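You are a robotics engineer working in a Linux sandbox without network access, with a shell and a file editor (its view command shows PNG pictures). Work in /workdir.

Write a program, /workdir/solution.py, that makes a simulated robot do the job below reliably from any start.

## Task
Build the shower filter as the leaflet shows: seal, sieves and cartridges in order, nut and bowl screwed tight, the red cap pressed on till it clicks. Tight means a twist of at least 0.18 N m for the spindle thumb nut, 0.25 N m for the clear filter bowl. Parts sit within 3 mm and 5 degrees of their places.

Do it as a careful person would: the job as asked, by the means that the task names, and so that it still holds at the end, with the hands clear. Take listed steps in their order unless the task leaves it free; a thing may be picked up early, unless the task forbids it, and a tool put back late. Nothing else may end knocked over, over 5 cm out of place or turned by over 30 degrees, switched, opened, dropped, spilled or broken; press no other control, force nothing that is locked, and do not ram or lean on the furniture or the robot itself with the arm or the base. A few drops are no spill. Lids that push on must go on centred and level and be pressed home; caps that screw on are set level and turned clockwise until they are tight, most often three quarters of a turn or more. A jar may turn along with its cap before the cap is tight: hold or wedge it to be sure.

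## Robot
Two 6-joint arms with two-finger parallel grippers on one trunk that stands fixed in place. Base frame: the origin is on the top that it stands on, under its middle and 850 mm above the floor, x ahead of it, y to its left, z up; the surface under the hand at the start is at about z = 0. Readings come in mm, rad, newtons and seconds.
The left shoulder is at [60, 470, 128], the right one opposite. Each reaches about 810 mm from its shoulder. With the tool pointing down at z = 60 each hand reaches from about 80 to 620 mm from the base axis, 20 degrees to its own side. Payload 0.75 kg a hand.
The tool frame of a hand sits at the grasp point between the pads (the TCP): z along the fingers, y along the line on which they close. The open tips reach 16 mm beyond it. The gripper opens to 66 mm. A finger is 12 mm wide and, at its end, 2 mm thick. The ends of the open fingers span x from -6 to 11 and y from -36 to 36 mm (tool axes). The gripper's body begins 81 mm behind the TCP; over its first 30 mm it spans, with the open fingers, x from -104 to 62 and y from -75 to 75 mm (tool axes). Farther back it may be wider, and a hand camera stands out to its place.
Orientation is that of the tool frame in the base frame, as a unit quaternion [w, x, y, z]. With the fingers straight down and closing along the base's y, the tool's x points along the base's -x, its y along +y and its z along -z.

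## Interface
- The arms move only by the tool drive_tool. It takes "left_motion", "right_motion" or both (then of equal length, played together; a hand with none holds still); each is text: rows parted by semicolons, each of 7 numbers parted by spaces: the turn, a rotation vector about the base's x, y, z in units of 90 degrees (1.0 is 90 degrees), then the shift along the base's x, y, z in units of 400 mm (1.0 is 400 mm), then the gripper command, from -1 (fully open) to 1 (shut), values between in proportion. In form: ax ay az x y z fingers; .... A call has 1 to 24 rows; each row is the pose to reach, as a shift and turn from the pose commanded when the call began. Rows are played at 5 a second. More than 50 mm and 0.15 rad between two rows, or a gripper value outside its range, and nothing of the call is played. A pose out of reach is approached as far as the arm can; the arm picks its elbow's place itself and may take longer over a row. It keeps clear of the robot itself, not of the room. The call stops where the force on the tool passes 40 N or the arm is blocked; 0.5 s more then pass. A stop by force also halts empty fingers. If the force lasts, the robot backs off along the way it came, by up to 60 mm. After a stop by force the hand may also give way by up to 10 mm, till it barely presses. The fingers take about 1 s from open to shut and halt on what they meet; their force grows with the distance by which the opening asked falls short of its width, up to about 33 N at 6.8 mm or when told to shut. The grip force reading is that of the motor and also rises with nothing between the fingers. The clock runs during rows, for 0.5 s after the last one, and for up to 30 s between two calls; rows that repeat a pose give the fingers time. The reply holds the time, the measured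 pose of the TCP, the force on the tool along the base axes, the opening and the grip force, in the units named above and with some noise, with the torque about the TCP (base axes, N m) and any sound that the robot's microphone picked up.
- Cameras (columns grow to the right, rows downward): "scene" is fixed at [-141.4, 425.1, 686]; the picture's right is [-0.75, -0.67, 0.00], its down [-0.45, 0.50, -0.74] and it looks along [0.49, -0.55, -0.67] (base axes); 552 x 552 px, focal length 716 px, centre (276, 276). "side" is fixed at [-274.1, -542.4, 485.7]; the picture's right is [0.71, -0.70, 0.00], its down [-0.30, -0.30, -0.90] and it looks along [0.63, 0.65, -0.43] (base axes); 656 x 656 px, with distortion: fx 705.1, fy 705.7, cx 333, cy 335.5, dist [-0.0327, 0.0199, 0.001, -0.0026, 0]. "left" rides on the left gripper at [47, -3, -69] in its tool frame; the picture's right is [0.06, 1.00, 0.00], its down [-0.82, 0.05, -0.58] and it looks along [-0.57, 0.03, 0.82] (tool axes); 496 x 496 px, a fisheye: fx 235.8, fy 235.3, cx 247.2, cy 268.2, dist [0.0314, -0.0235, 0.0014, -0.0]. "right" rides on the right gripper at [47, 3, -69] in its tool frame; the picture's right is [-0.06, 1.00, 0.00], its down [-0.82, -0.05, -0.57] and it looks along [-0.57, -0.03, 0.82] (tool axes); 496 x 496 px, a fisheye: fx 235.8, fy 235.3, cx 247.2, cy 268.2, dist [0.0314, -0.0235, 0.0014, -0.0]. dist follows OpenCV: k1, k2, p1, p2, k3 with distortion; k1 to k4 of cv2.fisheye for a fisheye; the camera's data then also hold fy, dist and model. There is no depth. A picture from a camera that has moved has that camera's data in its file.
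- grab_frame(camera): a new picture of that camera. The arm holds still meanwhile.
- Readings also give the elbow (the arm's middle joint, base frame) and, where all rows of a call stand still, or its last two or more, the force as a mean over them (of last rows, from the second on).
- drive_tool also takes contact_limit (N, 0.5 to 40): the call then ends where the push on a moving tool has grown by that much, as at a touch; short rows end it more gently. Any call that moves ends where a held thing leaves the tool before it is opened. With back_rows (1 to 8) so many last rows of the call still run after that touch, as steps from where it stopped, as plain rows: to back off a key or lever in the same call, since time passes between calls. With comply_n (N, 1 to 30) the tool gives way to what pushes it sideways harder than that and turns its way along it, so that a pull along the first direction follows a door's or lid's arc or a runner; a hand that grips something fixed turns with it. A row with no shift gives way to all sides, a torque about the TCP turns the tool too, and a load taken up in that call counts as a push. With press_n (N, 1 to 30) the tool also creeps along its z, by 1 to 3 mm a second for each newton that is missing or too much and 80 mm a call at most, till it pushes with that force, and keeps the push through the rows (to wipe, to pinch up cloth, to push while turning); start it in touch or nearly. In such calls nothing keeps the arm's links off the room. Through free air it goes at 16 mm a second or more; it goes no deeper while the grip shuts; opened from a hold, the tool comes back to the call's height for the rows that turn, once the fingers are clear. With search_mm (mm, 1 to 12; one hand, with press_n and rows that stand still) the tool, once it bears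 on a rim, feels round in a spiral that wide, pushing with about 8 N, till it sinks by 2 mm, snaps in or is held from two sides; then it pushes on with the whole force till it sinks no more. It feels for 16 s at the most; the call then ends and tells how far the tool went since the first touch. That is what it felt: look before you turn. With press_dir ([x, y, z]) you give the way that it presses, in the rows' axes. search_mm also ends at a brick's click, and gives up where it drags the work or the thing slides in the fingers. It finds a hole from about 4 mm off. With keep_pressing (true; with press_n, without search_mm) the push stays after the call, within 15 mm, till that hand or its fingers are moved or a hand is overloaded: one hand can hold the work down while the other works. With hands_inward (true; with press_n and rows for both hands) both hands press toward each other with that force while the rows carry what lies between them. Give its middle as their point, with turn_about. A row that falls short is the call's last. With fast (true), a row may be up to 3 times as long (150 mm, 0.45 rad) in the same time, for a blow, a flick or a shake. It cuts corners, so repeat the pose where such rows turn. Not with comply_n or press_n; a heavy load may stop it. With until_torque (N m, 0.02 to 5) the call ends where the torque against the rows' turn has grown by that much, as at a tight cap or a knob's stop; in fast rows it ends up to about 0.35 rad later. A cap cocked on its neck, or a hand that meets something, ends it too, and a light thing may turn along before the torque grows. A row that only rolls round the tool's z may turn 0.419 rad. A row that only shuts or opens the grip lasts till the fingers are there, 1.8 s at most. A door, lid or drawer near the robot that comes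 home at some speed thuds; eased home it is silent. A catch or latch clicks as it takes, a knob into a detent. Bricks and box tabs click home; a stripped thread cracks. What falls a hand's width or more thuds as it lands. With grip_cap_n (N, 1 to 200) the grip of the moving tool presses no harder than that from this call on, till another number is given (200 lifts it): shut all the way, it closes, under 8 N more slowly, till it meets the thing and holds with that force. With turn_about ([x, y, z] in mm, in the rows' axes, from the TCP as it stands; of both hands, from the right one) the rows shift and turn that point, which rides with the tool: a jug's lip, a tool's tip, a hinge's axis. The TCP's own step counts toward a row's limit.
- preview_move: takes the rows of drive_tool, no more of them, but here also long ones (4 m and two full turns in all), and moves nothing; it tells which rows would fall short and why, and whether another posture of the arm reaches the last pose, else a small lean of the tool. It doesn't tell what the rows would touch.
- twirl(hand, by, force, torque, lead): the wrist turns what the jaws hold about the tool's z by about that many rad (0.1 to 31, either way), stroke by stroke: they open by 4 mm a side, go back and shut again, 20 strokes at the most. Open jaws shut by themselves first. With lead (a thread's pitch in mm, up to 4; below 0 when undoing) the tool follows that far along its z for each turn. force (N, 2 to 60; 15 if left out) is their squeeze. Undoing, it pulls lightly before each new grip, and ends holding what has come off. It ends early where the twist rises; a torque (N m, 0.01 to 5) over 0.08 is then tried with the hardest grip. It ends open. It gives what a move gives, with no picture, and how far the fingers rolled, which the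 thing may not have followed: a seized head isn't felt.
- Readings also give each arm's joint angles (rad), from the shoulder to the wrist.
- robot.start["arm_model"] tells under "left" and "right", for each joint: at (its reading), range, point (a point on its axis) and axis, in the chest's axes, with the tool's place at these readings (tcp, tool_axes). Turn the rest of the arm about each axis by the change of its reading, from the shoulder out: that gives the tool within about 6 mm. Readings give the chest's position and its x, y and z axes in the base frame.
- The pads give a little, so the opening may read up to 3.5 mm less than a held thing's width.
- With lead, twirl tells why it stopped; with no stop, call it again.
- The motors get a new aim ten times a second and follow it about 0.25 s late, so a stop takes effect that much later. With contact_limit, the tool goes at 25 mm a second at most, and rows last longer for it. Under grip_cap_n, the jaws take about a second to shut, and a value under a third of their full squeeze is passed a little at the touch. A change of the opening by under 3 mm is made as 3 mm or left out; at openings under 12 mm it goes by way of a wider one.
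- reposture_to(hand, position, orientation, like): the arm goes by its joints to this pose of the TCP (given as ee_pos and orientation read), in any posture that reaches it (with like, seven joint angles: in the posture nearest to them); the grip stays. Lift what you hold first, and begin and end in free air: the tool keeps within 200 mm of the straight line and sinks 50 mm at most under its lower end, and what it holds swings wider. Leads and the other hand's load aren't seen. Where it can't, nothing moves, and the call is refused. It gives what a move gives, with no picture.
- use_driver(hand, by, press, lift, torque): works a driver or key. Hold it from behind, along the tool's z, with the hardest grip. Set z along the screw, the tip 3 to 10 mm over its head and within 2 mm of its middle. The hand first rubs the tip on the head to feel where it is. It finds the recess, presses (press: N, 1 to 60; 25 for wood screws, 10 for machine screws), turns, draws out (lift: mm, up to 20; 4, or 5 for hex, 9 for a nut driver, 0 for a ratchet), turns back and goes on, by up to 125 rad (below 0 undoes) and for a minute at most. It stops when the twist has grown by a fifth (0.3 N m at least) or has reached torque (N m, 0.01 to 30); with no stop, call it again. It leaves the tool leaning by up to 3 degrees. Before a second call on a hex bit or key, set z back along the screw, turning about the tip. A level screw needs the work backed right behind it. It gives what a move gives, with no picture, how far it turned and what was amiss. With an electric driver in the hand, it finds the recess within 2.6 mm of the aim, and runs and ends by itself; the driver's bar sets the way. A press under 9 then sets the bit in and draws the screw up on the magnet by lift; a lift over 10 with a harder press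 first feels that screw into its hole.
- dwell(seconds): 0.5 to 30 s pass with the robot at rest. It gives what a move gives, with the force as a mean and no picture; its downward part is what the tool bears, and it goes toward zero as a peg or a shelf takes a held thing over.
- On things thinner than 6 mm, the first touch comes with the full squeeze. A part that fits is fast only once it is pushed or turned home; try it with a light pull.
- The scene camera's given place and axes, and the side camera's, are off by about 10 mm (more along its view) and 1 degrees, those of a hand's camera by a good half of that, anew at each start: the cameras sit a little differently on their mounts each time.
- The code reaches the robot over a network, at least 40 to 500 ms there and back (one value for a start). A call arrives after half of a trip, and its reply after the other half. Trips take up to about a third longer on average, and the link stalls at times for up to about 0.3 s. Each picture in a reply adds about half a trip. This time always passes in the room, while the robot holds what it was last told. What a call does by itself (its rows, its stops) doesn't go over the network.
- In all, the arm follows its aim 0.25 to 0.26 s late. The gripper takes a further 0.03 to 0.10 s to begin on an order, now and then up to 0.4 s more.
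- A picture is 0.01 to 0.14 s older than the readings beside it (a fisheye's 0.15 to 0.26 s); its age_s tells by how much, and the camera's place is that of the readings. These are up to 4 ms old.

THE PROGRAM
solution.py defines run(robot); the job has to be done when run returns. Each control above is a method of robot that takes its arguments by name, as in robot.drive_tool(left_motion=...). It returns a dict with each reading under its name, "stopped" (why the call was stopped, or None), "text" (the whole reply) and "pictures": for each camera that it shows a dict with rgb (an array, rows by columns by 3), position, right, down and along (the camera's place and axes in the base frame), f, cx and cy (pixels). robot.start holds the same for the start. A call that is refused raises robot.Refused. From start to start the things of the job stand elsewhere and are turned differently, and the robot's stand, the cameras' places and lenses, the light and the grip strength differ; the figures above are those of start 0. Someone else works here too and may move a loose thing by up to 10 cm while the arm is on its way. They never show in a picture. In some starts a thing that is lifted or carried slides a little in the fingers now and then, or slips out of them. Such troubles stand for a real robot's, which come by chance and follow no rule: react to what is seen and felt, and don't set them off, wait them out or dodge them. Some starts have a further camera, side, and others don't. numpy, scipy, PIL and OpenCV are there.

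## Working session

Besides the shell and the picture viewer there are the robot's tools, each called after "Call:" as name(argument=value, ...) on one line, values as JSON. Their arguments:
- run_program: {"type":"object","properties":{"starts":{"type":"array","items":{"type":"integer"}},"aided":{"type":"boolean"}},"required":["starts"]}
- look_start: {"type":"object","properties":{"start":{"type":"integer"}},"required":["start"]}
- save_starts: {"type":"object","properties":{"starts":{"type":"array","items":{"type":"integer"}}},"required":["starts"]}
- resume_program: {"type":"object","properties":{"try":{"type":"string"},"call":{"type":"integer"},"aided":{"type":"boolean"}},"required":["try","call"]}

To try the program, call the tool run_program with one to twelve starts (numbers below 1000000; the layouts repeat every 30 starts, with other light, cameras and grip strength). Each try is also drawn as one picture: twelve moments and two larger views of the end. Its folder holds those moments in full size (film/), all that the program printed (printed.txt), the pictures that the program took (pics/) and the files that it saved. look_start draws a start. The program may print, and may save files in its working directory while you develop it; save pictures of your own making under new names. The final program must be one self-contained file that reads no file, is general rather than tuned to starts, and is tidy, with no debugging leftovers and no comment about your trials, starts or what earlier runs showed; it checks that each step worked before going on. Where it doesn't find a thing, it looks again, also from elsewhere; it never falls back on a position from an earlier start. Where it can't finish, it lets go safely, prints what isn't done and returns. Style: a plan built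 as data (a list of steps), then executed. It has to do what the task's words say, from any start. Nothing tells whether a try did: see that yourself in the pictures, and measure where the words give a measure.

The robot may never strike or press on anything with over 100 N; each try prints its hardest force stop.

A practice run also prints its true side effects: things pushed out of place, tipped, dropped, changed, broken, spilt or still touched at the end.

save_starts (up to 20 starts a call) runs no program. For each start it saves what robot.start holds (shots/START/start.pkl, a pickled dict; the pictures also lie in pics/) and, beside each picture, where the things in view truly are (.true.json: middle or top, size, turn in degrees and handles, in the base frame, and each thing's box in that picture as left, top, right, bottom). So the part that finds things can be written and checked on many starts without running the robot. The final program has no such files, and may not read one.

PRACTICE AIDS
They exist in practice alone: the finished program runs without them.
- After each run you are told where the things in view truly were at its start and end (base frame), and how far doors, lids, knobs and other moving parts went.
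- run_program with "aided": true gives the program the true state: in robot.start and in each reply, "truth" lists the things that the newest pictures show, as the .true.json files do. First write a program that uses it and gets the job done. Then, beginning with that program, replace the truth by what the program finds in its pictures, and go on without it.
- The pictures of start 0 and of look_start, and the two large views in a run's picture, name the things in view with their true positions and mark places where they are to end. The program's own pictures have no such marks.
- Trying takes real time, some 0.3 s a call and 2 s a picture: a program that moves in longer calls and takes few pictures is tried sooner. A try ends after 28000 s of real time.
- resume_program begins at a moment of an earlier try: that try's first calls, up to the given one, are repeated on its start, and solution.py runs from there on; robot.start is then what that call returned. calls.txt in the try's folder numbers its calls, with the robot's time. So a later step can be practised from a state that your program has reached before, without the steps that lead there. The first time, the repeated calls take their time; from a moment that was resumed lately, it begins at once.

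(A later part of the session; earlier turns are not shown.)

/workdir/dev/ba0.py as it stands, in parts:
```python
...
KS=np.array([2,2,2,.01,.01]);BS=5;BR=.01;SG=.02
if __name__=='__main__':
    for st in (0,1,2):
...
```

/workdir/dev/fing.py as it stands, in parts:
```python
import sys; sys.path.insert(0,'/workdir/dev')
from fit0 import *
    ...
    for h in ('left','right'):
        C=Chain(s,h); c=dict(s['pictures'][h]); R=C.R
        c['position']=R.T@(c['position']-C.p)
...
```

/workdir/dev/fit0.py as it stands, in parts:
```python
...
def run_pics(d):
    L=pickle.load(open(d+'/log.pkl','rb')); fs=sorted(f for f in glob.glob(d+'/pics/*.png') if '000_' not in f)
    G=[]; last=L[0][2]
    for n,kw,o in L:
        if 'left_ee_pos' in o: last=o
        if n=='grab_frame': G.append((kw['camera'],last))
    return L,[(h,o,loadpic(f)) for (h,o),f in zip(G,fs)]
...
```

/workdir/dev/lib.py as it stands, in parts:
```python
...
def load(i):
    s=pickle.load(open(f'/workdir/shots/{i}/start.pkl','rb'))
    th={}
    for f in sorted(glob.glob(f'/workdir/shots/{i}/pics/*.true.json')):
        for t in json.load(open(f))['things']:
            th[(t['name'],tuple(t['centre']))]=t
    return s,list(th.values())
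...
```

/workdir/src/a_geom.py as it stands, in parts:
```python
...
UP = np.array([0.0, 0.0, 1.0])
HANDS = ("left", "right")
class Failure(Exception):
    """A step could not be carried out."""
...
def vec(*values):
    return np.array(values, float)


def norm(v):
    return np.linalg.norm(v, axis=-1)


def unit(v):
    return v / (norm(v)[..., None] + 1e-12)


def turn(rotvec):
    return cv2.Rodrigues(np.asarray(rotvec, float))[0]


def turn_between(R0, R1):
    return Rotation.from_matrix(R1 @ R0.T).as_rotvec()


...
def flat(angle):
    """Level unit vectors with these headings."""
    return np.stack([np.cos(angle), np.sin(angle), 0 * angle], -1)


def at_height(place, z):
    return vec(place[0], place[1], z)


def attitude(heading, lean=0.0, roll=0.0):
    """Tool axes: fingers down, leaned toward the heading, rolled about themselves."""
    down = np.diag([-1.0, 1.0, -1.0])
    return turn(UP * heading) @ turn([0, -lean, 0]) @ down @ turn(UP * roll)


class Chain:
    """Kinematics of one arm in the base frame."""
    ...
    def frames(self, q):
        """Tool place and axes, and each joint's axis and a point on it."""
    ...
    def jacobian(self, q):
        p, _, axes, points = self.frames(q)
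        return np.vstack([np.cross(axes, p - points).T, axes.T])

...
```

```bash
cd /workdir; cat > src/b_view.py <<'E'


# ---------------------------------------------------------------- pictures

class View:
    """A hand camera's picture, with the joint readings and the best known camera pose."""

    def __init__(self, picture, arm, q):
        self.arm, self.q, self.opening = arm, q, arm.opening
        self.raw = picture["rgb"]
        self.rgb = cv2.GaussianBlur(self.raw.astype(np.float32), (0, 0), 0.7)
        self.focal = vec(picture["f"], picture.get("fy", picture["f"]))
        self.centre = vec(picture["cx"], picture["cy"])
        self.dist = np.array(picture["dist"], float)[:4]
        self.slack = np.zeros(6)
        self.update()

    def update(self):
        """Work out the true poses of tool and camera from the arm's calibration."""
        tcp, R, self.joint_axes, self.joint_points = self.arm.chain.frames(self.arm.true(self.q))
        self.tcp, self.tool = tcp + self.slack[:3], turn(self.slack[3:]) @ R
        mount = self.tool @ turn(self.arm.twist)
        self.eye, self.axes = self.tcp + mount @ self.arm.eye, mount @ self.arm.eye_axes

    def bend(self, angle):
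        return angle * np.polyval(np.r_[self.dist[::-1], 1.0], angle * angle)

    def pixels(self, points):
        d = (points - self.eye) @ self.axes
        r = np.hypot(d[..., 0], d[..., 1]) + 1e-9
        angle = np.minimum(np.arctan2(r, d[..., 2]), 1.5)
        return d[..., :2] * (self.bend(angle) / r)[..., None] * self.focal + self.centre

    def rays(self, uv):
        """Directions in the camera's own axes."""
        d = (uv - self.centre) / self.focal
        angles = np.linspace(0, 1.5, 600)
        angle = np.interp(norm(d), self.bend(angles), angles)[..., None]
        return np.concatenate([unit(d) * np.sin(angle), np.cos(angle)], -1)

    def sample(self, uv, image=None):
        xy = uv.reshape(-1, uv.shape[-2], 2).astype(np.float32)
        image = self.rgb if image is None else image
        out = cv2.remap(image, xy[..., 0], xy[..., 1], cv2.INTER_LINEAR)
        return out.reshape(uv.shape[:-1] + image.shape[2:])

    def in_field(self, uv):
        inside = ((uv > 4) & (uv < np.array(self.raw.shape[1::-1]) - 5)).all(-1)
        return inside & (norm((uv - self.centre) / self.focal) < 1.08)

    def across(self, points, tangents):
        """Pixels of contour points and their normals, on the tangents' right side."""
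        uv = self.pixels(points)
        t = unit(self.pixels(points + 0.05 * tangents) - uv)
        return uv, np.stack([-t[..., 1], t[..., 0]], -1)

    def edges(self, points, tangents, reach, rate):
        """Find a contour's edges within reach pixels; rate(left, right) scores colour pairs."""
        uv, normal = self.across(points, tangents)
        steps = np.arange(-reach - 1.0, reach + 1.01, 0.5)
        colours = self.sample(uv[:, None] + steps[:, None] * normal[:, None])
        score = rate(colours[:, :-4], colours[:, 4:])
        rows, best = np.arange(len(uv)), np.clip(score.argmax(1), 1, score.shape[1] - 2)
        a, b, c = (score[rows, best + k] for k in (-1, 0, 1))
        shift = steps[best + 2] + 0.25 * (a - c) / np.minimum(a - 2 * b + c, -1e-6)
        shift = np.where((b >= a) & (b >= c), shift, 0.0)
        uv = uv + normal * shift[:, None]
        along = np.stack([normal[:, 1], -normal[:, 0]], -1)
        planes = unit(np.cross(self.rays(uv), self.rays(uv + along)))
        sides = self.sample(uv[:, None] + vec(-2.5, 2.5)[:, None] * normal[:, None])
        return planes, np.where((b >= a) & (b >= c) & self.in_field(uv), b, 0.0), sides

    def misses(self, points, planes):
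        """Pixels by which points miss their edges, and the slopes of that per mm."""
        d = points - self.eye
        slopes = planes @ self.axes.T * (self.focal[0] / norm(d))[:, None]
        miss = (slopes * d).sum(1)
        return miss, slopes - d * (miss / norm(d) ** 2)[:, None]


def warmth(rgb):
    return rgb[..., 0] - rgb[..., 1]


def cauchy(miss, scale):
    return 1.0 / (1.0 + (miss / scale) ** 2)


# ---------------------------------------------------------------- calibration

FINGER = vec([16.6, 18.5, -23.2], [8.75, 0.5, 16.7], [-0.9, 0.0, 15.7], [-19.6, 5.45, -32.2])
TRAY_HALF, TRAY_RIM, TRAY_FLOOR = vec(95, 80), 12.0, 4.0


def finger_outline(opening):
    """Points and tangents of both fingers' outlines in tool axes, the finger on their left."""
    corners = FINGER + vec(0, opening / 2, 0)
    shares = (np.linspace(0, 0.93, 12), np.linspace(0.2, 0.8, 5), np.linspace(0.06, 1, 14))
    spans = np.diff(corners, axis=0)
    points = np.vstack([c + s[:, None] * d for c, d, s in zip(corners, spans, shares)])
    tangents = np.vstack([np.tile(unit(d), (len(s), 1)) for d, s in zip(spans, shares)])
    mirror = vec(1, -1, 1)
    return np.vstack([points, points * mirror]), np.vstack([tangents, -tangents * mirror])


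def find_mount(view):
    """Find from the fingers' outlines how the camera really sits on its hand."""
    arm = view.arm
    points, tangents = (a @ view.tool.T for a in finger_outline(view.opening))
    points += view.tcp
    shifts = np.mgrid[-18:19:2, -14:15:2, -21:22:3].reshape(3, -1).T.astype(float)
    normal = view.across(points, tangents)[1]
    uv = view.pixels(points - (shifts @ view.tool.T)[:, None])
    grey = view.rgb.mean(2) + 5
    contrast = view.sample(uv + 3 * normal, grey) / np.maximum(view.sample(uv - 3 * normal, grey), 1)
    change = np.r_[shifts[np.clip(contrast - 1, -0.2, 1).sum(1).argmax()], 0, 0, 0]
    eye, axes, prior = arm.eye, arm.eye_axes, np.diag(vec(5, 5, 5, 0.008, 0.008, 0.008) ** -2.0)
    for reach in (6, 4, 3, 2, 2, 0):
        arm.eye, arm.eye_axes = eye + change[:3], turn(change[3:]) @ axes
        view.update()
        if reach:
            planes, score, _ = view.edges(points, tangents, reach, lambda a, b: (b - a).mean(-1))
            miss, slopes = view.misses(points, planes)
            miss += 0.2
            weight = (score > 12) * cauchy(miss, reach / 5) / 0.4 ** 2
            J = -np.hstack([slopes @ view.tool, np.cross(points - view.eye, slopes) @ view.tool])
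            change -= np.linalg.solve(J.T * weight @ J + prior, J.T @ (weight * miss) + prior @ change)
    return np.mean((score > 12) & (np.abs(miss) < 0.7))


def tray_outline(tray, eye):
    """Points and tangents of a tray's outline as seen from eye, the tray on their left."""
    points, tangents = [], []
    for k in range(4):
        out = flat(tray[2] + k * np.pi / 2)
        along, reach = np.cross(UP, out), TRAY_HALF[1 - k % 2] - 12
        side = at_height(tray, 0) + out * TRAY_HALF[k % 2]
        z = 4.5 if (eye - side) @ out > 0 else TRAY_RIM - 0.3
        spots = np.arange(-reach, reach + 0.1, 5.0)[:, None]
        points.append(side + UP * z + along * spots)
        tangents.append(np.tile(along, (len(spots), 1)))
    return np.vstack(points), np.vstack(tangents)


def find_tray(view, side):
    """Place and heading of the teal tray on this side (+1 left, -1 right), or None."""
    cell, corner = 4.0, vec(-50, -600)
    grid = np.stack(np.meshgrid(np.arange(170), np.arange(300), indexing="ij"), -1) * cell + corner
    uv = view.pixels(np.dstack([grid, np.full(grid.shape[:2], 8.0)]))
    rgb = view.sample(uv)
    teal = np.clip(-warmth(rgb) / (rgb.sum(-1) + 30) * 25, -1, 1) * view.in_field(uv)
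    patch = np.stack(np.meshgrid(*[np.arange(-36, 37) * cell] * 2, indexing="ij"), -1)
    best = (0.0, None)
    for heading in np.radians(np.arange(0, 180, 5)):
        local = np.abs(patch @ turn(UP * heading)[:2, :2])
        beyond = (local - TRAY_HALF).max(-1)
        mask = 1.0 * ((beyond < 0) & (beyond > -30)) - 1.0 * ((beyond >= 0) & (beyond < 20))
        score = cv2.filter2D(teal.astype(np.float32), -1, mask / np.abs(mask).sum())
        score[grid[..., 1] * side < 0] = 0
        index = np.unravel_index(score.argmax(), score.shape)
        if score[index] > best[0]:
            best = (score[index], np.r_[grid[index], heading])
    return best[1] if best[0] > 0.4 else None


def tray_edges(view, tray, reach):
    """The tray's edges in a picture: points in the tray's own axes, and edge planes."""
    points, tangents = tray_outline(tray, view.eye)
    planes, score, sides = view.edges(points, tangents, reach, lambda a, b: warmth(b) - warmth(a))
    good = (score > 10) & (warmth(sides[:, 0]) < -4) & (warmth(sides[:, 1]) > 8)
    return (points[good] - at_height(tray, 0)) @ turn(UP * tray[2]), planes[good]
E
cat > src/c_arm.py <<'E'


# ---------------------------------------------------------------- arms

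class Arm:
    """One arm: its calibration, and moves that make up for the joints' friction.

    Poses handed in and out are true poses of the tool, not the motors' readings.
    """

    def __init__(self, robot, name):
        self.robot, self.name = robot, name
        self.chain = Chain(robot.start, name)
        self.side = 1 if name == "left" else -1
        self.offsets, self.twist = np.zeros(6), np.zeros(3)
        self.band = vec(2.5, 15, 7, 4, 4.5, 3.3) / 1000
        self.sag = vec(0, 13, -13, 0, 18, 0) / 1000
        self.rubbing = np.zeros(6)
        self.fingers = -1.0
        self.read(robot.start)
        self.aim = self.q - self.sag
        picture = robot.start["pictures"][name]
        self.given_eye = (picture["position"] - self.chain.tcp) @ self.chain.tool
        self.given_axes = self.chain.tool.T @ camera_axes(picture)
        self.eye, self.eye_axes = self.given_eye, self.given_axes

    def read(self, reply):
        self.reply = reply
        self.opening = reply[self.name + "_gripper_width"]
        q = np.array(reply[self.name + "_joint angles"])[Chain.USED]
        J = self.chain.jacobian(q)[:3]
        miss = reply[self.name + "_ee_pos"] - self.chain.pose(q)[0]
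        self.q = q + J.T @ np.linalg.solve(J @ J.T + 4000 * np.eye(3), miss)

    def true(self, q):
        return q + self.offsets

    def pose(self):
        return self.chain.pose(self.true(self.q))

    def solve(self, p, R, near=None):
        q = self.chain.solve(p, R, self.true(self.q if near is None else near))
        return None if q is None else q - self.offsets

    def view(self, picture):
        R = camera_axes(picture) @ self.given_axes.T
        q = self.chain.solve(picture["position"] - R @ self.given_eye, R, self.q)
        return View(picture, self, self.q if q is None else q)

    def look(self):
        return self.view(self.robot.grab_frame(camera=self.name)["pictures"][self.name])

    def path(self, poses, step=25.0, start=None):
        """Joint readings along straight lines through these poses, or None if out of reach."""
        q = self.q if start is None else start
        p0, R0 = self.chain.pose(self.true(q))
        path = []
        for p, R in poses:
            rotvec = turn_between(R0, R)
            count = int(max(1, np.ceil(max(norm(p - p0) / step, norm(rotvec) / 0.09))))
            for share in np.arange(1, count + 1) / count:
                q = self.solve(p0 + (p - p0) * share, turn(rotvec * share) @ R0, q)
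                if q is None:
                    return None
                path.append(q)
            p0, R0 = p, R
        return path

    def play(self, aims, **options):
        """Send the motors through these joint aims; returns why they were stopped, if they were."""
        poses = [self.chain.pose(self.aim)]
        for aim in aims:
            (p0, R0), (p, R) = poses[-1], self.chain.pose(aim)
            rotvec = turn_between(R0, R)
            count = int(max(1, np.ceil(max(norm(p - p0) / 45, norm(rotvec) / 0.14))))
            poses += [(p0 + (p - p0) * s, turn(rotvec * s) @ R0) for s in np.arange(1, count + 1) / count]
        for first in range(0, len(poses) - 1, 22):
            p0, R0 = poses[first]
            rows = [[*turn_between(R0, R) / (np.pi / 2), *(p - p0) / 400, self.fingers]
                    for p, R in poses[first + 1:first + 23]]
            text = "; ".join(" ".join(f"{value:.6f}" for value in row) for row in rows)
            self.read(self.robot.drive_tool(**{self.name + "_motion": text}, **options))
            if self.reply["stopped"] or "out of reach" in self.reply["text"]:
                self.forget_aim()
                return self.reply["stopped"] or "out of reach"
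        self.aim = aims[-1].copy()
        return None

    def forget_aim(self):
        self.aim, self.rubbing = self.q - self.sag, np.zeros(6)

    def follow(self, path, free=True, hold=2, **options):
        """Take the joints along a path, each aim set ahead by that joint's friction."""
        rubbing, last, run, aims = np.zeros(6), self.q, np.zeros(6), []
        for q in path:
            way = np.where(np.abs(q - last) > 2e-4, np.sign(q - last), rubbing)
            run = np.where(way == rubbing, run, 0) + np.abs(q - last)
            rubbing, last = way, q
            aims.append(q - self.sag + rubbing * self.band)
        stopped = self.play(aims + aims[-1:] * hold, **options)
        if free and not stopped:
            slid = run > 0.005
            self.aim[slid] += (self.q - last)[slid]
        return stopped

    def go(self, *poses, step=25.0, **options):
        path = self.path(poses, step)
        if path is None:
            raise Failure(f"the {self.name} hand cannot reach {np.round(poses[-1][0])}")
        return self.follow(path, **options)


def camera_axes(picture):
    return Rotation.from_matrix(np.array([picture[k] for k in ("right", "down", "along")]).T).as_matrix()
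E
cat > dev/dbg.py <<'E'
import pickle, builtins
class Rec:
    "records all calls for offline replay"
    def __init__(s, robot): s._r = robot; s.start = robot.start; s.Refused = robot.Refused; s.log = [('start', {}, s._strip(robot.start))]; s.notes = []
    def _strip(s, o): return {k: (v if k != 'pictures' else {c: {a: b for a, b in p.items() if a != 'rgb'} for c, p in v.items()}) for k, v in o.items()}
    def __getattr__(s, name):
        f = getattr(s._r, name)
        def g(**kw):
            o = f(**kw); s.log.append((name, kw, s._strip(o))); return o
        return g
    def dump(s): pickle.dump(s.log, open('log.pkl', 'wb'))
_out = None
def say(*a):
    global _out
    if _out is None: _out = open('out.txt', 'w')
    builtins.print(*a, file=_out, flush=True)
np.set_printoptions(precision=1, suppress=True, linewidth=200)
E
cat > dev/e5.py <<'E'
def run(robot):
    robot = Rec(robot)
    try:
        A = {h: Arm(robot, h) for h in HANDS}
        T = {t['name']: np.array(t['centre']) for t in robot.start['truth']}
        rng = np.random.default_rng(int(T['filter head'][0]))
        park = lambda a: a.go((vec(200, 330 * a.side, 260), attitude(-0.8 * a.side)))
        for h in HANDS:
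            v = A[h].view(robot.start['pictures'][h]); say(h, find_mount(v), A[h].eye - A[h].given_eye)
        park(A['right'])
        for h in HANDS:
            a = A[h]; tray = T['cartridge tray' if h == 'left' else 'filter parts tray']; n = 0
            while n < 30:
                low = h == 'left' and n >= 20
                c = tray if (n % 3 or low) else T['filter head']
                p = vec(c[0] + rng.uniform(-50, 30), c[1] + rng.uniform(-50, 50), rng.uniform(75, 130) if low else rng.uniform(190, 250))
                if low: p[1] = max(p[1], T['filter head'][1] + 170)
                R = attitude(np.arctan2(p[1] - 470 * a.side, p[0] - 60) * rng.uniform(0, 1.3), rng.choice([0, 0.5]) + rng.uniform(-.1, .1))
                if n % 7 == 6: R = R @ turn(UP * rng.uniform(-1.5, 1.5))
                way = [(at_height(p, 190), R)] * (n == 20 and low) + [(p, R)]
                path = a.path(way)
                if path is None or min(q[4] for q in path) < 0.3: continue
                a.follow(path); a.look(); n += 1
                say(h, n, a.pose()[0] - p, a.reply['stopped'])
                if n % 5 == 0:
                    q = a.q.copy(); d = rng.choice([-1, 1], 6) * 0.015
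                    for s in (1, -1):
                        a.follow([q + s * d * k / 3 for k in (3, 3, 2, 1, 0)]); a.look()
            p, R = a.pose(); a.go((at_height(p, 220), R)); park(a)
    finally:
        robot.dump()
E
cat src/a_geom.py src/b_view.py src/c_arm.py dev/dbg.py dev/e5.py > solution.py
cat > dev/off.py <<'E'
import sys; sys.path.insert(0,'/workdir/dev')
import lib, glob, pickle, json
from lib import load, mont, save, plot
for f in sorted(glob.glob('/workdir/src/*.py')): exec(compile(open(f).read(),f,'exec'))
np.set_printoptions(precision=2,suppress=True,linewidth=220)
class Fake:
    def __init__(s,start): s.start=start
def overlay(v,W,k=1,col=(255,0,255),im=None,dots=False):
    if im is None: im=cv2.resize(v.raw,None,fx=k,fy=k,interpolation=cv2.INTER_CUBIC)
    for w in W:
        uv=np.round(((v.pixels(w)+0.5)*k-0.5)*16).astype(np.int32)
        if dots:
            for p in uv: cv2.circle(im,tuple(int(x) for x in p),12,col,-1,cv2.LINE_AA,4)
        else: cv2.polylines(im,[uv],False,col,1,cv2.LINE_AA,4)
    return im
def replay(d):
    "returns start, arms, list of (hand, view, index in log), log"
    L=pickle.load(open(d+'/log.pkl','rb')); st=L[0][2]
    for c in st['pictures']: st['pictures'][c]['rgb']=cv2.imread(f'{d}/pics/000_{c}.png')[:,:,::-1].copy()
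    fs=iter(sorted((f for f in glob.glob(d+'/pics/*.png') if '/000_' not in f),key=lambda f:int(f.split('/')[-1].split('_')[0])))
    A={h:Arm(Fake(st),h) for h in HANDS}; V=[]
    for h in HANDS: find_mount(A[h].view(st['pictures'][h]))
    for i,(n,kw,o) in enumerate(L[1:],1):
        if 'left_ee_pos' in o:
            for a in A.values(): a.read(o)
        for c,p in o.get('pictures',{}).items():
            f=next(fs); assert f.endswith(c+'.png'); p['rgb']=cv2.imread(f)[:,:,::-1].copy()
            if c in A: v=A[c].view(p); v.call=i; v.truth=o.get('truth'); V.append(v)
    return st,A,V,L
E
cat > /tmp/a.py <<'E'
import sys; sys.path.insert(0,'/workdir/dev')
from off import *
for i in range(40):
    s,th=load(i); out=[]
    for h in HANDS:
        a=Arm(Fake(s),h); v=a.view(s['pictures'][h]); ok=find_mount(v); t=find_tray(v,a.side)
        T=[x for x in th if x['name']==('cartridge tray' if h=='left' else 'filter parts tray')][0]
        out.append(f"{ok:.2f} {(a.eye-a.given_eye).round(1)} {None if t is None else np.round([t[0]-T['centre'][0],t[1]-T['centre'][1],np.degrees(t[2])-T['yaw']-180])} f{v.focal[0]:.0f}")
    if i<10 or 'None' in str(out): print(i,*out)
E
python3 /tmp/a.py
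```

```text
0 0.98 [-3.3 -3.6  5.1] [-16. -14.  -3.] f236 0.98 [ 3.3  3.3 -7.5] [-9.  3.  1.] f236
1 1.00 [-1.7  2.3  0.1] [12.  6. -6.] f236 0.98 [-5.2  5.1 -2.3] [-22. -28.   5.] f236
2 1.00 [-7.  -4.6  7.3] [-21.   1.  -2.] f236 0.95 [ 3.4  2.  -0.6] [-6. -4. -5.] f236
3 0.98 [-1.1 -0.5  1.5] [-2.  8. -5.] f236 0.97 [6.8 0.4 3.5] [  5. -16.   5.] f236
4 0.98 [-1.1 -7.4 -6.2] [ 4. -8.  0.] f236 0.98 [  5.1   2.4 -13.5] [  8. -10.  -4.] f236
5 0.97 [-5.2  0.3 10.2] [-8. -4.  0.] f236 0.95 [ 7.9 -4.8 -0.2] [  4. -12.  -3.] f236
6 0.98 [ 5.5  8.3 -6.7] [-22.  -4.   5.] f236 0.98 [-8.  -2.   1.3] [ -6. -20.  -5.] f236
7 0.97 [-1.9 -2.7  4.7] [-18.  -8.   5.] f236 0.95 [-3.3 -1.5  4.2] [-6. -4.  0.] f236
8 0.98 [ 4.1  0.9 -7. ] [18. 16.  0.] f236 0.97 [ 3.4  1.6 -7.1] [-2.  8.  0.] f236
9 0.98 [-1.4  6.7  3.7] [ 3. -5.  3.] f236 0.97 [1.7 2.6 1.2] [ 18. -18.   5.] f236
```

Call:
run_program(starts=[1,4,7], aided=true)

```text
start 1: the program ran to its end; ended at 258 s after 173 calls; force stops 0; side effects: none; picture: runs/008_start1/film.png
truly, at the start (base frame, mm): filter head middle [278.0, -45.0, 71.0], turned -97.0 degrees; seal ring middle [265.0, -305.0, 14.0], turned -90.0 degrees; sieve disc middle [334.0, 201.0, 8.0], turned -89.0 degrees; sieve disc middle [335.0, 141.0, 8.0], turned -89.0 degrees; white floss cartridge middle [263.0, 109.0, 15.0], turned -89.0 degrees; black carbon cartridge middle [262.0, 231.0, 15.0], turned -89.0 degrees; orange bead cartridge middle [263.0, 170.0, 15.0], turned -89.0 degrees; spindle thumb nut middle [260.0, -215.0, 11.0], turned -90.0 degrees; clear filter bowl middle [332.0, -220.0, 69.0], turned -90.0 degrees; red vent cap middle [340.0, -305.0, 12.0], turned -90.0 degrees; cartridge tray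 middle [298.0, 170.0, 6.0], turned -89.0 degrees; filter parts tray middle [300.0, -260.0, 6.0], turned -90.0 degrees; shower filter leaflet middle [550.0, -50.0, 133.0], turned -90.0 degrees
truly, at the end (base frame, mm): filter head middle [278.0, -45.0, 71.0], turned -97.0 degrees; seal ring middle [265.0, -305.0, 14.0], turned -90.0 degrees; sieve disc middle [334.0, 201.0, 8.0], turned -89.0 degrees; sieve disc middle [335.0, 141.0, 8.0], turned -89.0 degrees; white floss cartridge middle [263.0, 109.0, 15.0], turned -89.0 degrees; black carbon cartridge middle [262.0, 231.0, 15.0], turned -89.0 degrees; orange bead cartridge middle [263.0, 170.0, 15.0], turned -89.0 degrees; spindle thumb nut middle [260.0, -215.0, 11.0], turned -90.0 degrees; clear filter bowl middle [332.0, -220.0, 69.0], turned -90.0 degrees; red vent cap middle [340.0, -305.0, 12.0], turned -90.0 degrees; filter parts tray middle [300.0, -260.0, 6.0], turned -90.0 degrees; cartridge tray middle [298.0, 170.0, 6.0], turned -89.0 degrees

start 4: the program ran to its end; ended at 292 s after 173 calls; force stops 0; side effects: none; picture: runs/008_start4/film.png
truly, at the start (base frame, mm): filter head middle [269.0, -73.0, 71.0], turned -84.0 degrees; seal ring middle [210.0, -290.0, 14.0], turned -91.0 degrees; sieve disc middle [287.0, 190.0, 8.0], turned -90.0 degrees; sieve disc middle [287.0, 130.0, 8.0], turned -90.0 degrees; white floss cartridge middle [215.0, 99.0, 15.0], turned -90.0 degrees; black carbon cartridge middle [215.0, 221.0, 15.0], turned -90.0 degrees; orange bead cartridge middle [215.0, 160.0, 15.0], turned -90.0 degrees; spindle thumb nut middle [206.0, -200.0, 11.0], turned -91.0 degrees; clear filter bowl middle [278.0, -206.0, 69.0], turned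 -91.0 degrees; red vent cap middle [285.0, -291.0, 12.0], turned -91.0 degrees; shower filter leaflet middle [500.0, -50.0, 133.0], turned -90.0 degrees; cartridge tray middle [250.0, 160.0, 6.0], turned -90.0 degrees; filter parts tray middle [246.0, -246.0, 6.0], turned -91.0 degrees
truly, at the end (base frame, mm): filter head middle [269.0, -73.0, 71.0], turned -84.0 degrees; seal ring middle [210.0, -290.0, 14.0], turned -91.0 degrees; sieve disc middle [287.0, 190.0, 8.0], turned -90.0 degrees; sieve disc middle [287.0, 130.0, 8.0], turned -90.0 degrees; white floss cartridge middle [215.0, 99.0, 15.0], turned -90.0 degrees; black carbon cartridge middle [215.0, 221.0, 15.0], turned -90.0 degrees; orange bead cartridge middle [215.0, 160.0, 15.0], turned -90.0 degrees; spindle thumb nut middle [206.0, -200.0, 11.0], turned -91.0 degrees; clear filter bowl middle [278.0, -206.0, 69.0], turned -91.0 degrees; red vent cap middle [285.0, -291.0, 12.0], turned -91.0 degrees; filter parts tray middle [246.0, -246.0, 6.0], turned -91.0 degrees; cartridge tray middle [250.0, 160.0, 6.0], turned -90.0 degrees; shower filter leaflet middle [500.0, -50.0, 133.0], turned -90.0 degrees

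start 7: the program ran to its end; ended at 267 s after 175 calls; force stops 0; side effects: none; picture: runs/008_start7/film.png
truly, at the start (base frame, mm): filter head middle [185.0, -82.0, 71.0], turned -78.0 degrees; seal ring middle [165.0, -305.0, 14.0], turned -90.0 degrees; sieve disc middle [237.0, 190.0, 8.0], turned -90.0 degrees; sieve disc middle [237.0, 130.0, 8.0], turned -90.0 degrees; white floss cartridge middle [165.0, 99.0, 15.0], turned -90.0 degrees; black carbon cartridge middle [165.0, 221.0, 15.0], turned -90.0 degrees; orange bead cartridge middle [165.0, 160.0, 15.0], turned -90.0 degrees; spindle thumb nut middle [160.0, -215.0, 11.0], turned -90.0 degrees; clear filter bowl middle [232.0, -220.0, 69.0], turned -90.0 degrees; red vent cap middle [240.0, -305.0, 12.0], turned -90.0 degrees; shower filter leaflet middle [450.0, -50.0, 133.0], turned -90.0 degrees; cartridge tray middle [200.0, 160.0, 6.0], turned -90.0 degrees; filter parts tray middle [200.0, -260.0, 6.0], turned -90.0 degrees
truly, at the end (base frame, mm): filter head middle [185.0, -82.0, 71.0], turned -78.0 degrees; seal ring middle [165.0, -305.0, 14.0], turned -90.0 degrees; sieve disc middle [237.0, 190.0, 8.0], turned -90.0 degrees; sieve disc middle [237.0, 130.0, 8.0], turned -90.0 degrees; white floss cartridge middle [165.0, 99.0, 15.0], turned -90.0 degrees; black carbon cartridge middle [165.0, 221.0, 15.0], turned -90.0 degrees; orange bead cartridge middle [165.0, 160.0, 15.0], turned -90.0 degrees; spindle thumb nut middle [160.0, -215.0, 11.0], turned -90.0 degrees; clear filter bowl middle [232.0, -220.0, 69.0], turned -90.0 degrees; red vent cap middle [240.0, -305.0, 12.0], turned -90.0 degrees; filter parts tray middle [200.0, -260.0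, 6.0], turned -90.0 degrees; cartridge tray middle [200.0, 160.0, 6.0], turned -90.0 degrees; shower filter leaflet middle [450.0, -50.0, 133.0], turned -90.0 degrees
```

```bash
cd /workdir; head -14 runs/008_start1/out.txt; ls runs/008_start1/pics | wc -l
```

```text
left 1.0 [-1.7  2.3  0.1]
right 0.9838709677419355 [-5.2  5.1 -2.3]
left 1 [ 0.5  0.4 -5. ] None
left 2 [0.2 0.1 4.3] None
left 3 [ 0.   0.1 -0.8] None
left 4 [ 1.2 -2.8 -1.8] None
left 5 [-1.9  0.7  1.8] None
left 6 [-0.2  2.6  1.6] None
left 7 [-0.3 -1.6 -5. ] None
left 8 [0.2 0.2 4.5] None
left 9 [-1.1 -0.2 -1.3] None
left 10 [ 1.  -3.5 -0.8] None
left 11 [-1.4  4.3  6. ] None
left 12 [-1.  -0.6 -1.1] None
176
```

```bash
cd /workdir; cat > dev/ba1.py <<'E'
import sys; sys.path.insert(0,'/workdir/dev')
from off import *
def view_system(v,trays,bias):
    "J wrt slack(6), trays(6), bias, shape(3); r; "
    Js=[];rs=[]
    for k,(t,(loc,pl)) in enumerate(zip(trays,v.found)):
        P=loc@turn(UP*t[2]).T+at_height(t,0); r,g=v.misses(P,pl)
        Jt=np.zeros((len(P),6)); Jt[:,3*k:3*k+2]=g[:,:2]; Jt[:,3*k+2]=np.cross(P-at_height(t,0),g)[:,2]
        near=loc[:,2]<8; out=np.where((np.abs(loc[:,:2])>TRAY_HALF-1),np.sign(loc[:,:2]),0); out=np.c_[out,0*near]@turn(UP*t[2]).T
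        go=(g*out).sum(1)
        Js.append(np.c_[-g,-np.cross(P-v.tcp,g),Jt,np.ones(len(P)),go*~near,g[:,2]*~near,go*near,g[:,2]*near]); rs.append(r+bias)
    return np.vstack(Js),np.concatenate(rs)
def basic(v):
    M=np.zeros((6,9)); M[:3,:6]=np.cross(v.joint_axes,v.tcp-v.joint_points).T; M[3:,:6]=v.joint_axes.T; M[3:,6:]=v.tool; return M
def bundle(A,V,trays,reaches,sl=(1.0,0.004)):
    trays=np.array(trays); bias=np.zeros(2)
    for reach in reaches:
        for v in V: v.found=[tray_edges(v,t,reach) for t in trays]
        for it in range(3):
            n=26; H=np.diag(np.r_[np.tile([.015,.01,.01,.05,.05,.05,.005,.005,.005],2),[100,100,1]*2,.3,.3]**-2.); x=np.r_[A['left'].offsets,A['left'].twist,A['right'].offsets,A['right'].twist,np.zeros(6),bias]; b=H@x; back=[]
            for v in V:
                k=HANDS.index(v.arm.name); J,r=view_system(v,trays,bias[k]); w=cauchy(r,max(reach/6,.4))/max(.5,reach/4)**2
                G=np.zeros((len(r),n)); G[:,9*k:9*k+9]=J[:,:6]@basic(v); G[:,18:24]=J[:,6:12]; G[:,24+k]=1; S=J[:,:6]
                Pr=np.diag(np.repeat(sl,3)**-2.); Hs=np.linalg.inv(S.T*w@S+Pr); X=G.T*w@S; bs=S.T@(w*r)+Pr@v.slack
                H+=G.T*w@G-X@Hs@X.T; b+=G.T@(w*r)-X@Hs@bs; back.append((Hs,X,bs)); v.r=r
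            d=-np.linalg.solve(H,b)
            for k,h in enumerate(HANDS): A[h].offsets=A[h].offsets+d[9*k:9*k+6]; A[h].twist=A[h].twist+d[9*k+6:9*k+9]
            trays+=d[18:24].reshape(2,3); bias+=d[24:]
            for v,(Hs,X,bs) in zip(V,back): v.slack=v.slack-Hs@(bs+X.T@d); v.update()
    return trays,bias
if __name__=='__main__':
    out=[]
    for st in (1,4,7):
        s,A,V,L=replay(f'runs/008_start{st}')
        T={t['name']:t for t in s['truth']}
        tr=[find_tray(A[h].view(s['pictures'][h]),A[h].side) for h in HANDS]
        trays,bias=bundle(A,V,tr,(30,20,12,6,3,2))
        print(st,trays*[1,1,57.3],[(T[k]['centre'],T[k]['yaw']) for k in ('cartridge tray','filter parts tray')],bias)
        for h in HANDS:
            W=[v for v in V if v.arm.name==h]
            print(h,np.degrees(A[h].offsets),np.degrees(A[h].twist),'slack',np.std([v.slack for v in W],0)*[1,1,1,57,57,57],'med',np.median(np.abs(np.concatenate([v.r for v in W]))).round(3),max(np.median(np.abs(v.r)) for v in W).round(2))
            R=[]
            for i,v in enumerate(W):
                J,r=view_system(v,trays,bias[HANDS.index(h)]); w=cauchy(r,.4)/.5**2
                R.append(dict(q=v.q,ax=v.joint_axes,pt=v.joint_points,tcp=v.tcp,tool=v.tool,slack=v.slack,H=J.T*w@J,b=J.T@(w*r),h=h,st=st,x=np.r_[A[h].offsets,A[h].twist],call=v.call,prevq=[np.array(L[j][2][h+'_joint angles'])[Chain.USED] for j in range(v.call) if 'left_ee_pos' in L[j][2]][-2:],rows=L[v.call-1][1]))
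            out.append(R)
    pickle.dump(out,open('/tmp/sys.pkl','wb'))
E
time python3 dev/ba1.py
```

```text
1 [[ 302.72  171.98   91.53]
 [ 311.57 -258.94   90.86]] [([298.0, 170.0, 6.0], -89.0), ([300.0, -260.0, 6.0], -90.0)] [0.16 0.11]
left [-1.96 -0.39  0.45  2.69 -0.03  0.75] [ 0.18  0.04 -0.01] slack [0.42 0.67 0.45 0.12 0.06 0.07] med 0.104 0.15
right [ 2.06  0.12 -0.33 -3.81 -3.94 -0.7 ] [-0.37 -0.16 -0.01] slack [0.37 0.3  0.3  0.09 0.06 0.06] med 0.088 0.15
4 [[ 246.54  162.77   90.39]
 [ 244.99 -243.28   89.71]] [([250.0, 160.0, 6.0], -90.0), ([246.0, -246.0, 6.0], -91.0)] [ 0.1  -0.01]
left [-1.17 -0.62  0.67  0.9   1.74 -1.18] [ 0.41 -0.15  0.01] slack [0.63 0.35 0.78 0.08 0.12 0.08] med 0.097 0.15
right [-0.88 -0.28  0.02  3.31  0.21 -1.9 ] [-0.41 -0.17 -0.02] slack [0.36 0.46 0.6  0.14 0.06 0.05] med 0.085 0.14
7 [[ 206.47  160.66   89.93]
 [ 205.91 -259.43   89.96]] [([200.0, 160.0, 6.0], -90.0), ([200.0, -260.0, 6.0], -90.0)] [ 0.06 -0.15]
left [ 1.48  0.6  -0.42 -4.59 -2.1  -2.37] [0.36 0.09 0.02] slack [0.44 0.47 0.6  0.08 0.05 0.08] med 0.086 0.14
right [ 0.77  0.4  -0.61 -1.92 -1.46  0.01] [-0.15 -0.2   0.  ] slack [0.35 0.39 0.36 0.08 0.08 0.07] med 0.112 0.21
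real	0m8.122s
user	0m7.491s
sys	0m0.681s
```

```bash
cd /workdir && ls -la . src dev runs && cat src/a_geom.py
```

```text
.:
total 56
drwxr-xr-x  9 agent agent  4096 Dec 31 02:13 .
drwxr-xr-x 22 root  root   4096 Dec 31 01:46 ..
drwxr-xr-x  2 agent agent  4096 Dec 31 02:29 dev
drwxr-xr-x  2 agent agent  4096 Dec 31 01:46 pics
drwxr-xr-x 12 agent agent  4096 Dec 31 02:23 runs
drwxr-xr-x 42 agent agent  4096 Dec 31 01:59 shots
-rw-r--r--  1 agent agent 19331 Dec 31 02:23 solution.py
drwxr-xr-x  2 agent agent  4096 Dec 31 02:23 src
drwxr-xr-x  3 agent agent  4096 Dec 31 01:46 start0
drwxr-xr-x  2 agent agent  4096 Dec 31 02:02 v

dev:
total 68
drwxr-xr-x 2 agent agent 4096 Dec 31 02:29 .
drwxr-xr-x 9 agent agent 4096 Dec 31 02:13 ..
-rw-r--r-- 1 agent agent 2995 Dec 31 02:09 ba0.py
-rw-r--r-- 1 agent agent 3324 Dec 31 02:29 ba1.py
-rw-r--r-- 1 agent agent 2271 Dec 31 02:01 base.py
-rw-r--r-- 1 agent agent  816 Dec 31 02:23 dbg.py
-rw-r--r-- 1 agent agent 1661 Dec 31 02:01 e1.py
-rw-r--r-- 1 agent agent 1580 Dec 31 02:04 e2.py
-rw-r--r-- 1 agent agent 2873 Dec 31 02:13 e3.py
-rw-r--r-- 1 agent agent 3415 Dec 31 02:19 e4.py
-rw-r--r-- 1 agent agent 1778 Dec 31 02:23 e5.py
-rw-r--r-- 1 agent agent 2914 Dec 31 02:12 fing.py
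-rw-r--r-- 1 agent agent 3590 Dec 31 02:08 fit0.py
-rw-r--r-- 1 agent agent 1337 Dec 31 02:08 kin.py
-rw-r--r-- 1 agent agent 3879 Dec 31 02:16 lib.py
-rw-r--r-- 1 agent agent  651 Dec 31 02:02 mp.py
-rw-r--r-- 1 agent agent 1571 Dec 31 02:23 off.py

runs:
total 48
drwxr-xr-x 12 agent agent 4096 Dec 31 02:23 .
drwxr-xr-x  9 agent agent 4096 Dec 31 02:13 ..
drwxr-xr-x  4 agent agent 4096 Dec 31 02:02 003_start0
drwxr-xr-x  4 agent agent 4096 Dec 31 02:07 004_start0
drwxr-xr-x  4 agent agent 4096 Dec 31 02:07 004_start1
drwxr-xr-x  4 agent agent 4096 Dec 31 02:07 004_start2
drwxr-xr-x  4 agent agent 4096 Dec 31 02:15 005_start1
drwxr-xr-x  4 agent agent 4096 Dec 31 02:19 006_start1
drwxr-xr-x  4 agent agent 4096 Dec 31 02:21 007_start1
drwxr-xr-x  4 agent agent 4096 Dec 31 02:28 008_start1
drwxr-xr-x  4 agent agent 4096 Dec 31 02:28 008_start4
drwxr-xr-x  4 agent agent 4096 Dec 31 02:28 008_start7

src:
total 32
drwxr-xr-x 2 agent agent 4096 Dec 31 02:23 .
drwxr-xr-x 9 agent agent 4096 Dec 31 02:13 ..
-rw-r--r-- 1 agent agent 3324 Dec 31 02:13 a_geom.py
-rw-r--r-- 1 agent agent 8407 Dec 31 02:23 b_view.py
-rw-r--r-- 1 agent agent 5006 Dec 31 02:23 c_arm.py
"""Builds the shower filter: seal, sieves and cartridges, thumb nut, bowl, vent cap.

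Lengths are in mm and angles in rad unless a name says otherwise.
"""
import cv2
import numpy as np
from scipy.spatial.transform import Rotation

UP = np.array([0.0, 0.0, 1.0])
HANDS = ("left", "right")


class Failure(Exception):
    """A step could not be carried out."""


# ---------------------------------------------------------------- geometry

def vec(*values):
    return np.array(values, float)


def norm(v):
    return np.linalg.norm(v, axis=-1)


def unit(v):
    return v / (norm(v)[..., None] + 1e-12)


def turn(rotvec):
    return cv2.Rodrigues(np.asarray(rotvec, float))[0]


def turn_between(R0, R1):
    return Rotation.from_matrix(R1 @ R0.T).as_rotvec()


def wrap(angle):
    return (angle + np.pi) % (2 * np.pi) - np.pi


def flat(angle):
    """Level unit vectors with these headings."""
    return np.stack([np.cos(angle), np.sin(angle), 0 * angle], -1)


def at_height(place, z):
    return vec(place[0], place[1], z)


def attitude(heading, lean=0.0, roll=0.0):
    """Tool axes: fingers down, leaned toward the heading, rolled about themselves."""
    down = np.diag([-1.0, 1.0, -1.0])
    return turn(UP * heading) @ turn([0, -lean, 0]) @ down @ turn(UP * roll)


class Chain:
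    """Kinematics of one arm in the base frame."""

    USED = [0, 1, 3, 4, 5, 6]

    def __init__(self, start, hand):
        model = start["arm_model"][hand]
        origin, axes = np.array(start["chest position"]), np.array(start["chest axes"])
        self.zero = np.array(model["at"])[self.USED]
        self.limits = np.array(model["range"])[self.USED]
        self.points = origin + np.array(model["point"])[self.USED] @ axes
        self.axes = unit(np.array(model["axis"])[self.USED] @ axes)
        self.tcp = origin + np.array(model["tcp"]) @ axes
        self.tool = Rotation.from_matrix((np.array(model["tool_axes"]) @ axes).T).as_matrix()

    def frames(self, q):
        """Tool place and axes, and each joint's axis and a point on it."""
        R, shift, axes, points = np.eye(3), np.zeros(3), [], []
        for axis, point, angle in zip(self.axes, self.points, q - self.zero):
            axes.append(R @ axis)
            points.append(R @ point + shift)
            R = R @ turn(axis * angle)
            shift = points[-1] - R @ point
        return R @ self.tcp + shift, R @ self.tool, np.array(axes), np.array(points)

    def pose(self, q):
        return self.frames(q)[:2]

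    def jacobian(self, q):
        p, _, axes, points = self.frames(q)
        return np.vstack([np.cross(axes, p - points).T, axes.T])

    def solve(self, p, R, q):
        """Joint angles near q for this pose, or None where it is out of reach."""
        q, scale = np.array(q, float), vec(1, 1, 1, 200, 200, 200)
        for _ in range(40):
            p0, R0 = self.pose(q)
            miss = np.r_[p - p0, turn_between(R0, R)] * scale
            if norm(miss) < 0.01:
                inside = (q > self.limits[:, 0] + 0.06) & (q < self.limits[:, 1] - 0.06)
                return q if inside.all() and q[2] > 0.42 else None
            J = self.jacobian(q) * scale[:, None]
            step = np.linalg.solve(J.T @ J + np.eye(6), J.T @ miss)
            q += step * min(1.0, 0.4 / np.abs(step).max())
        return None
```

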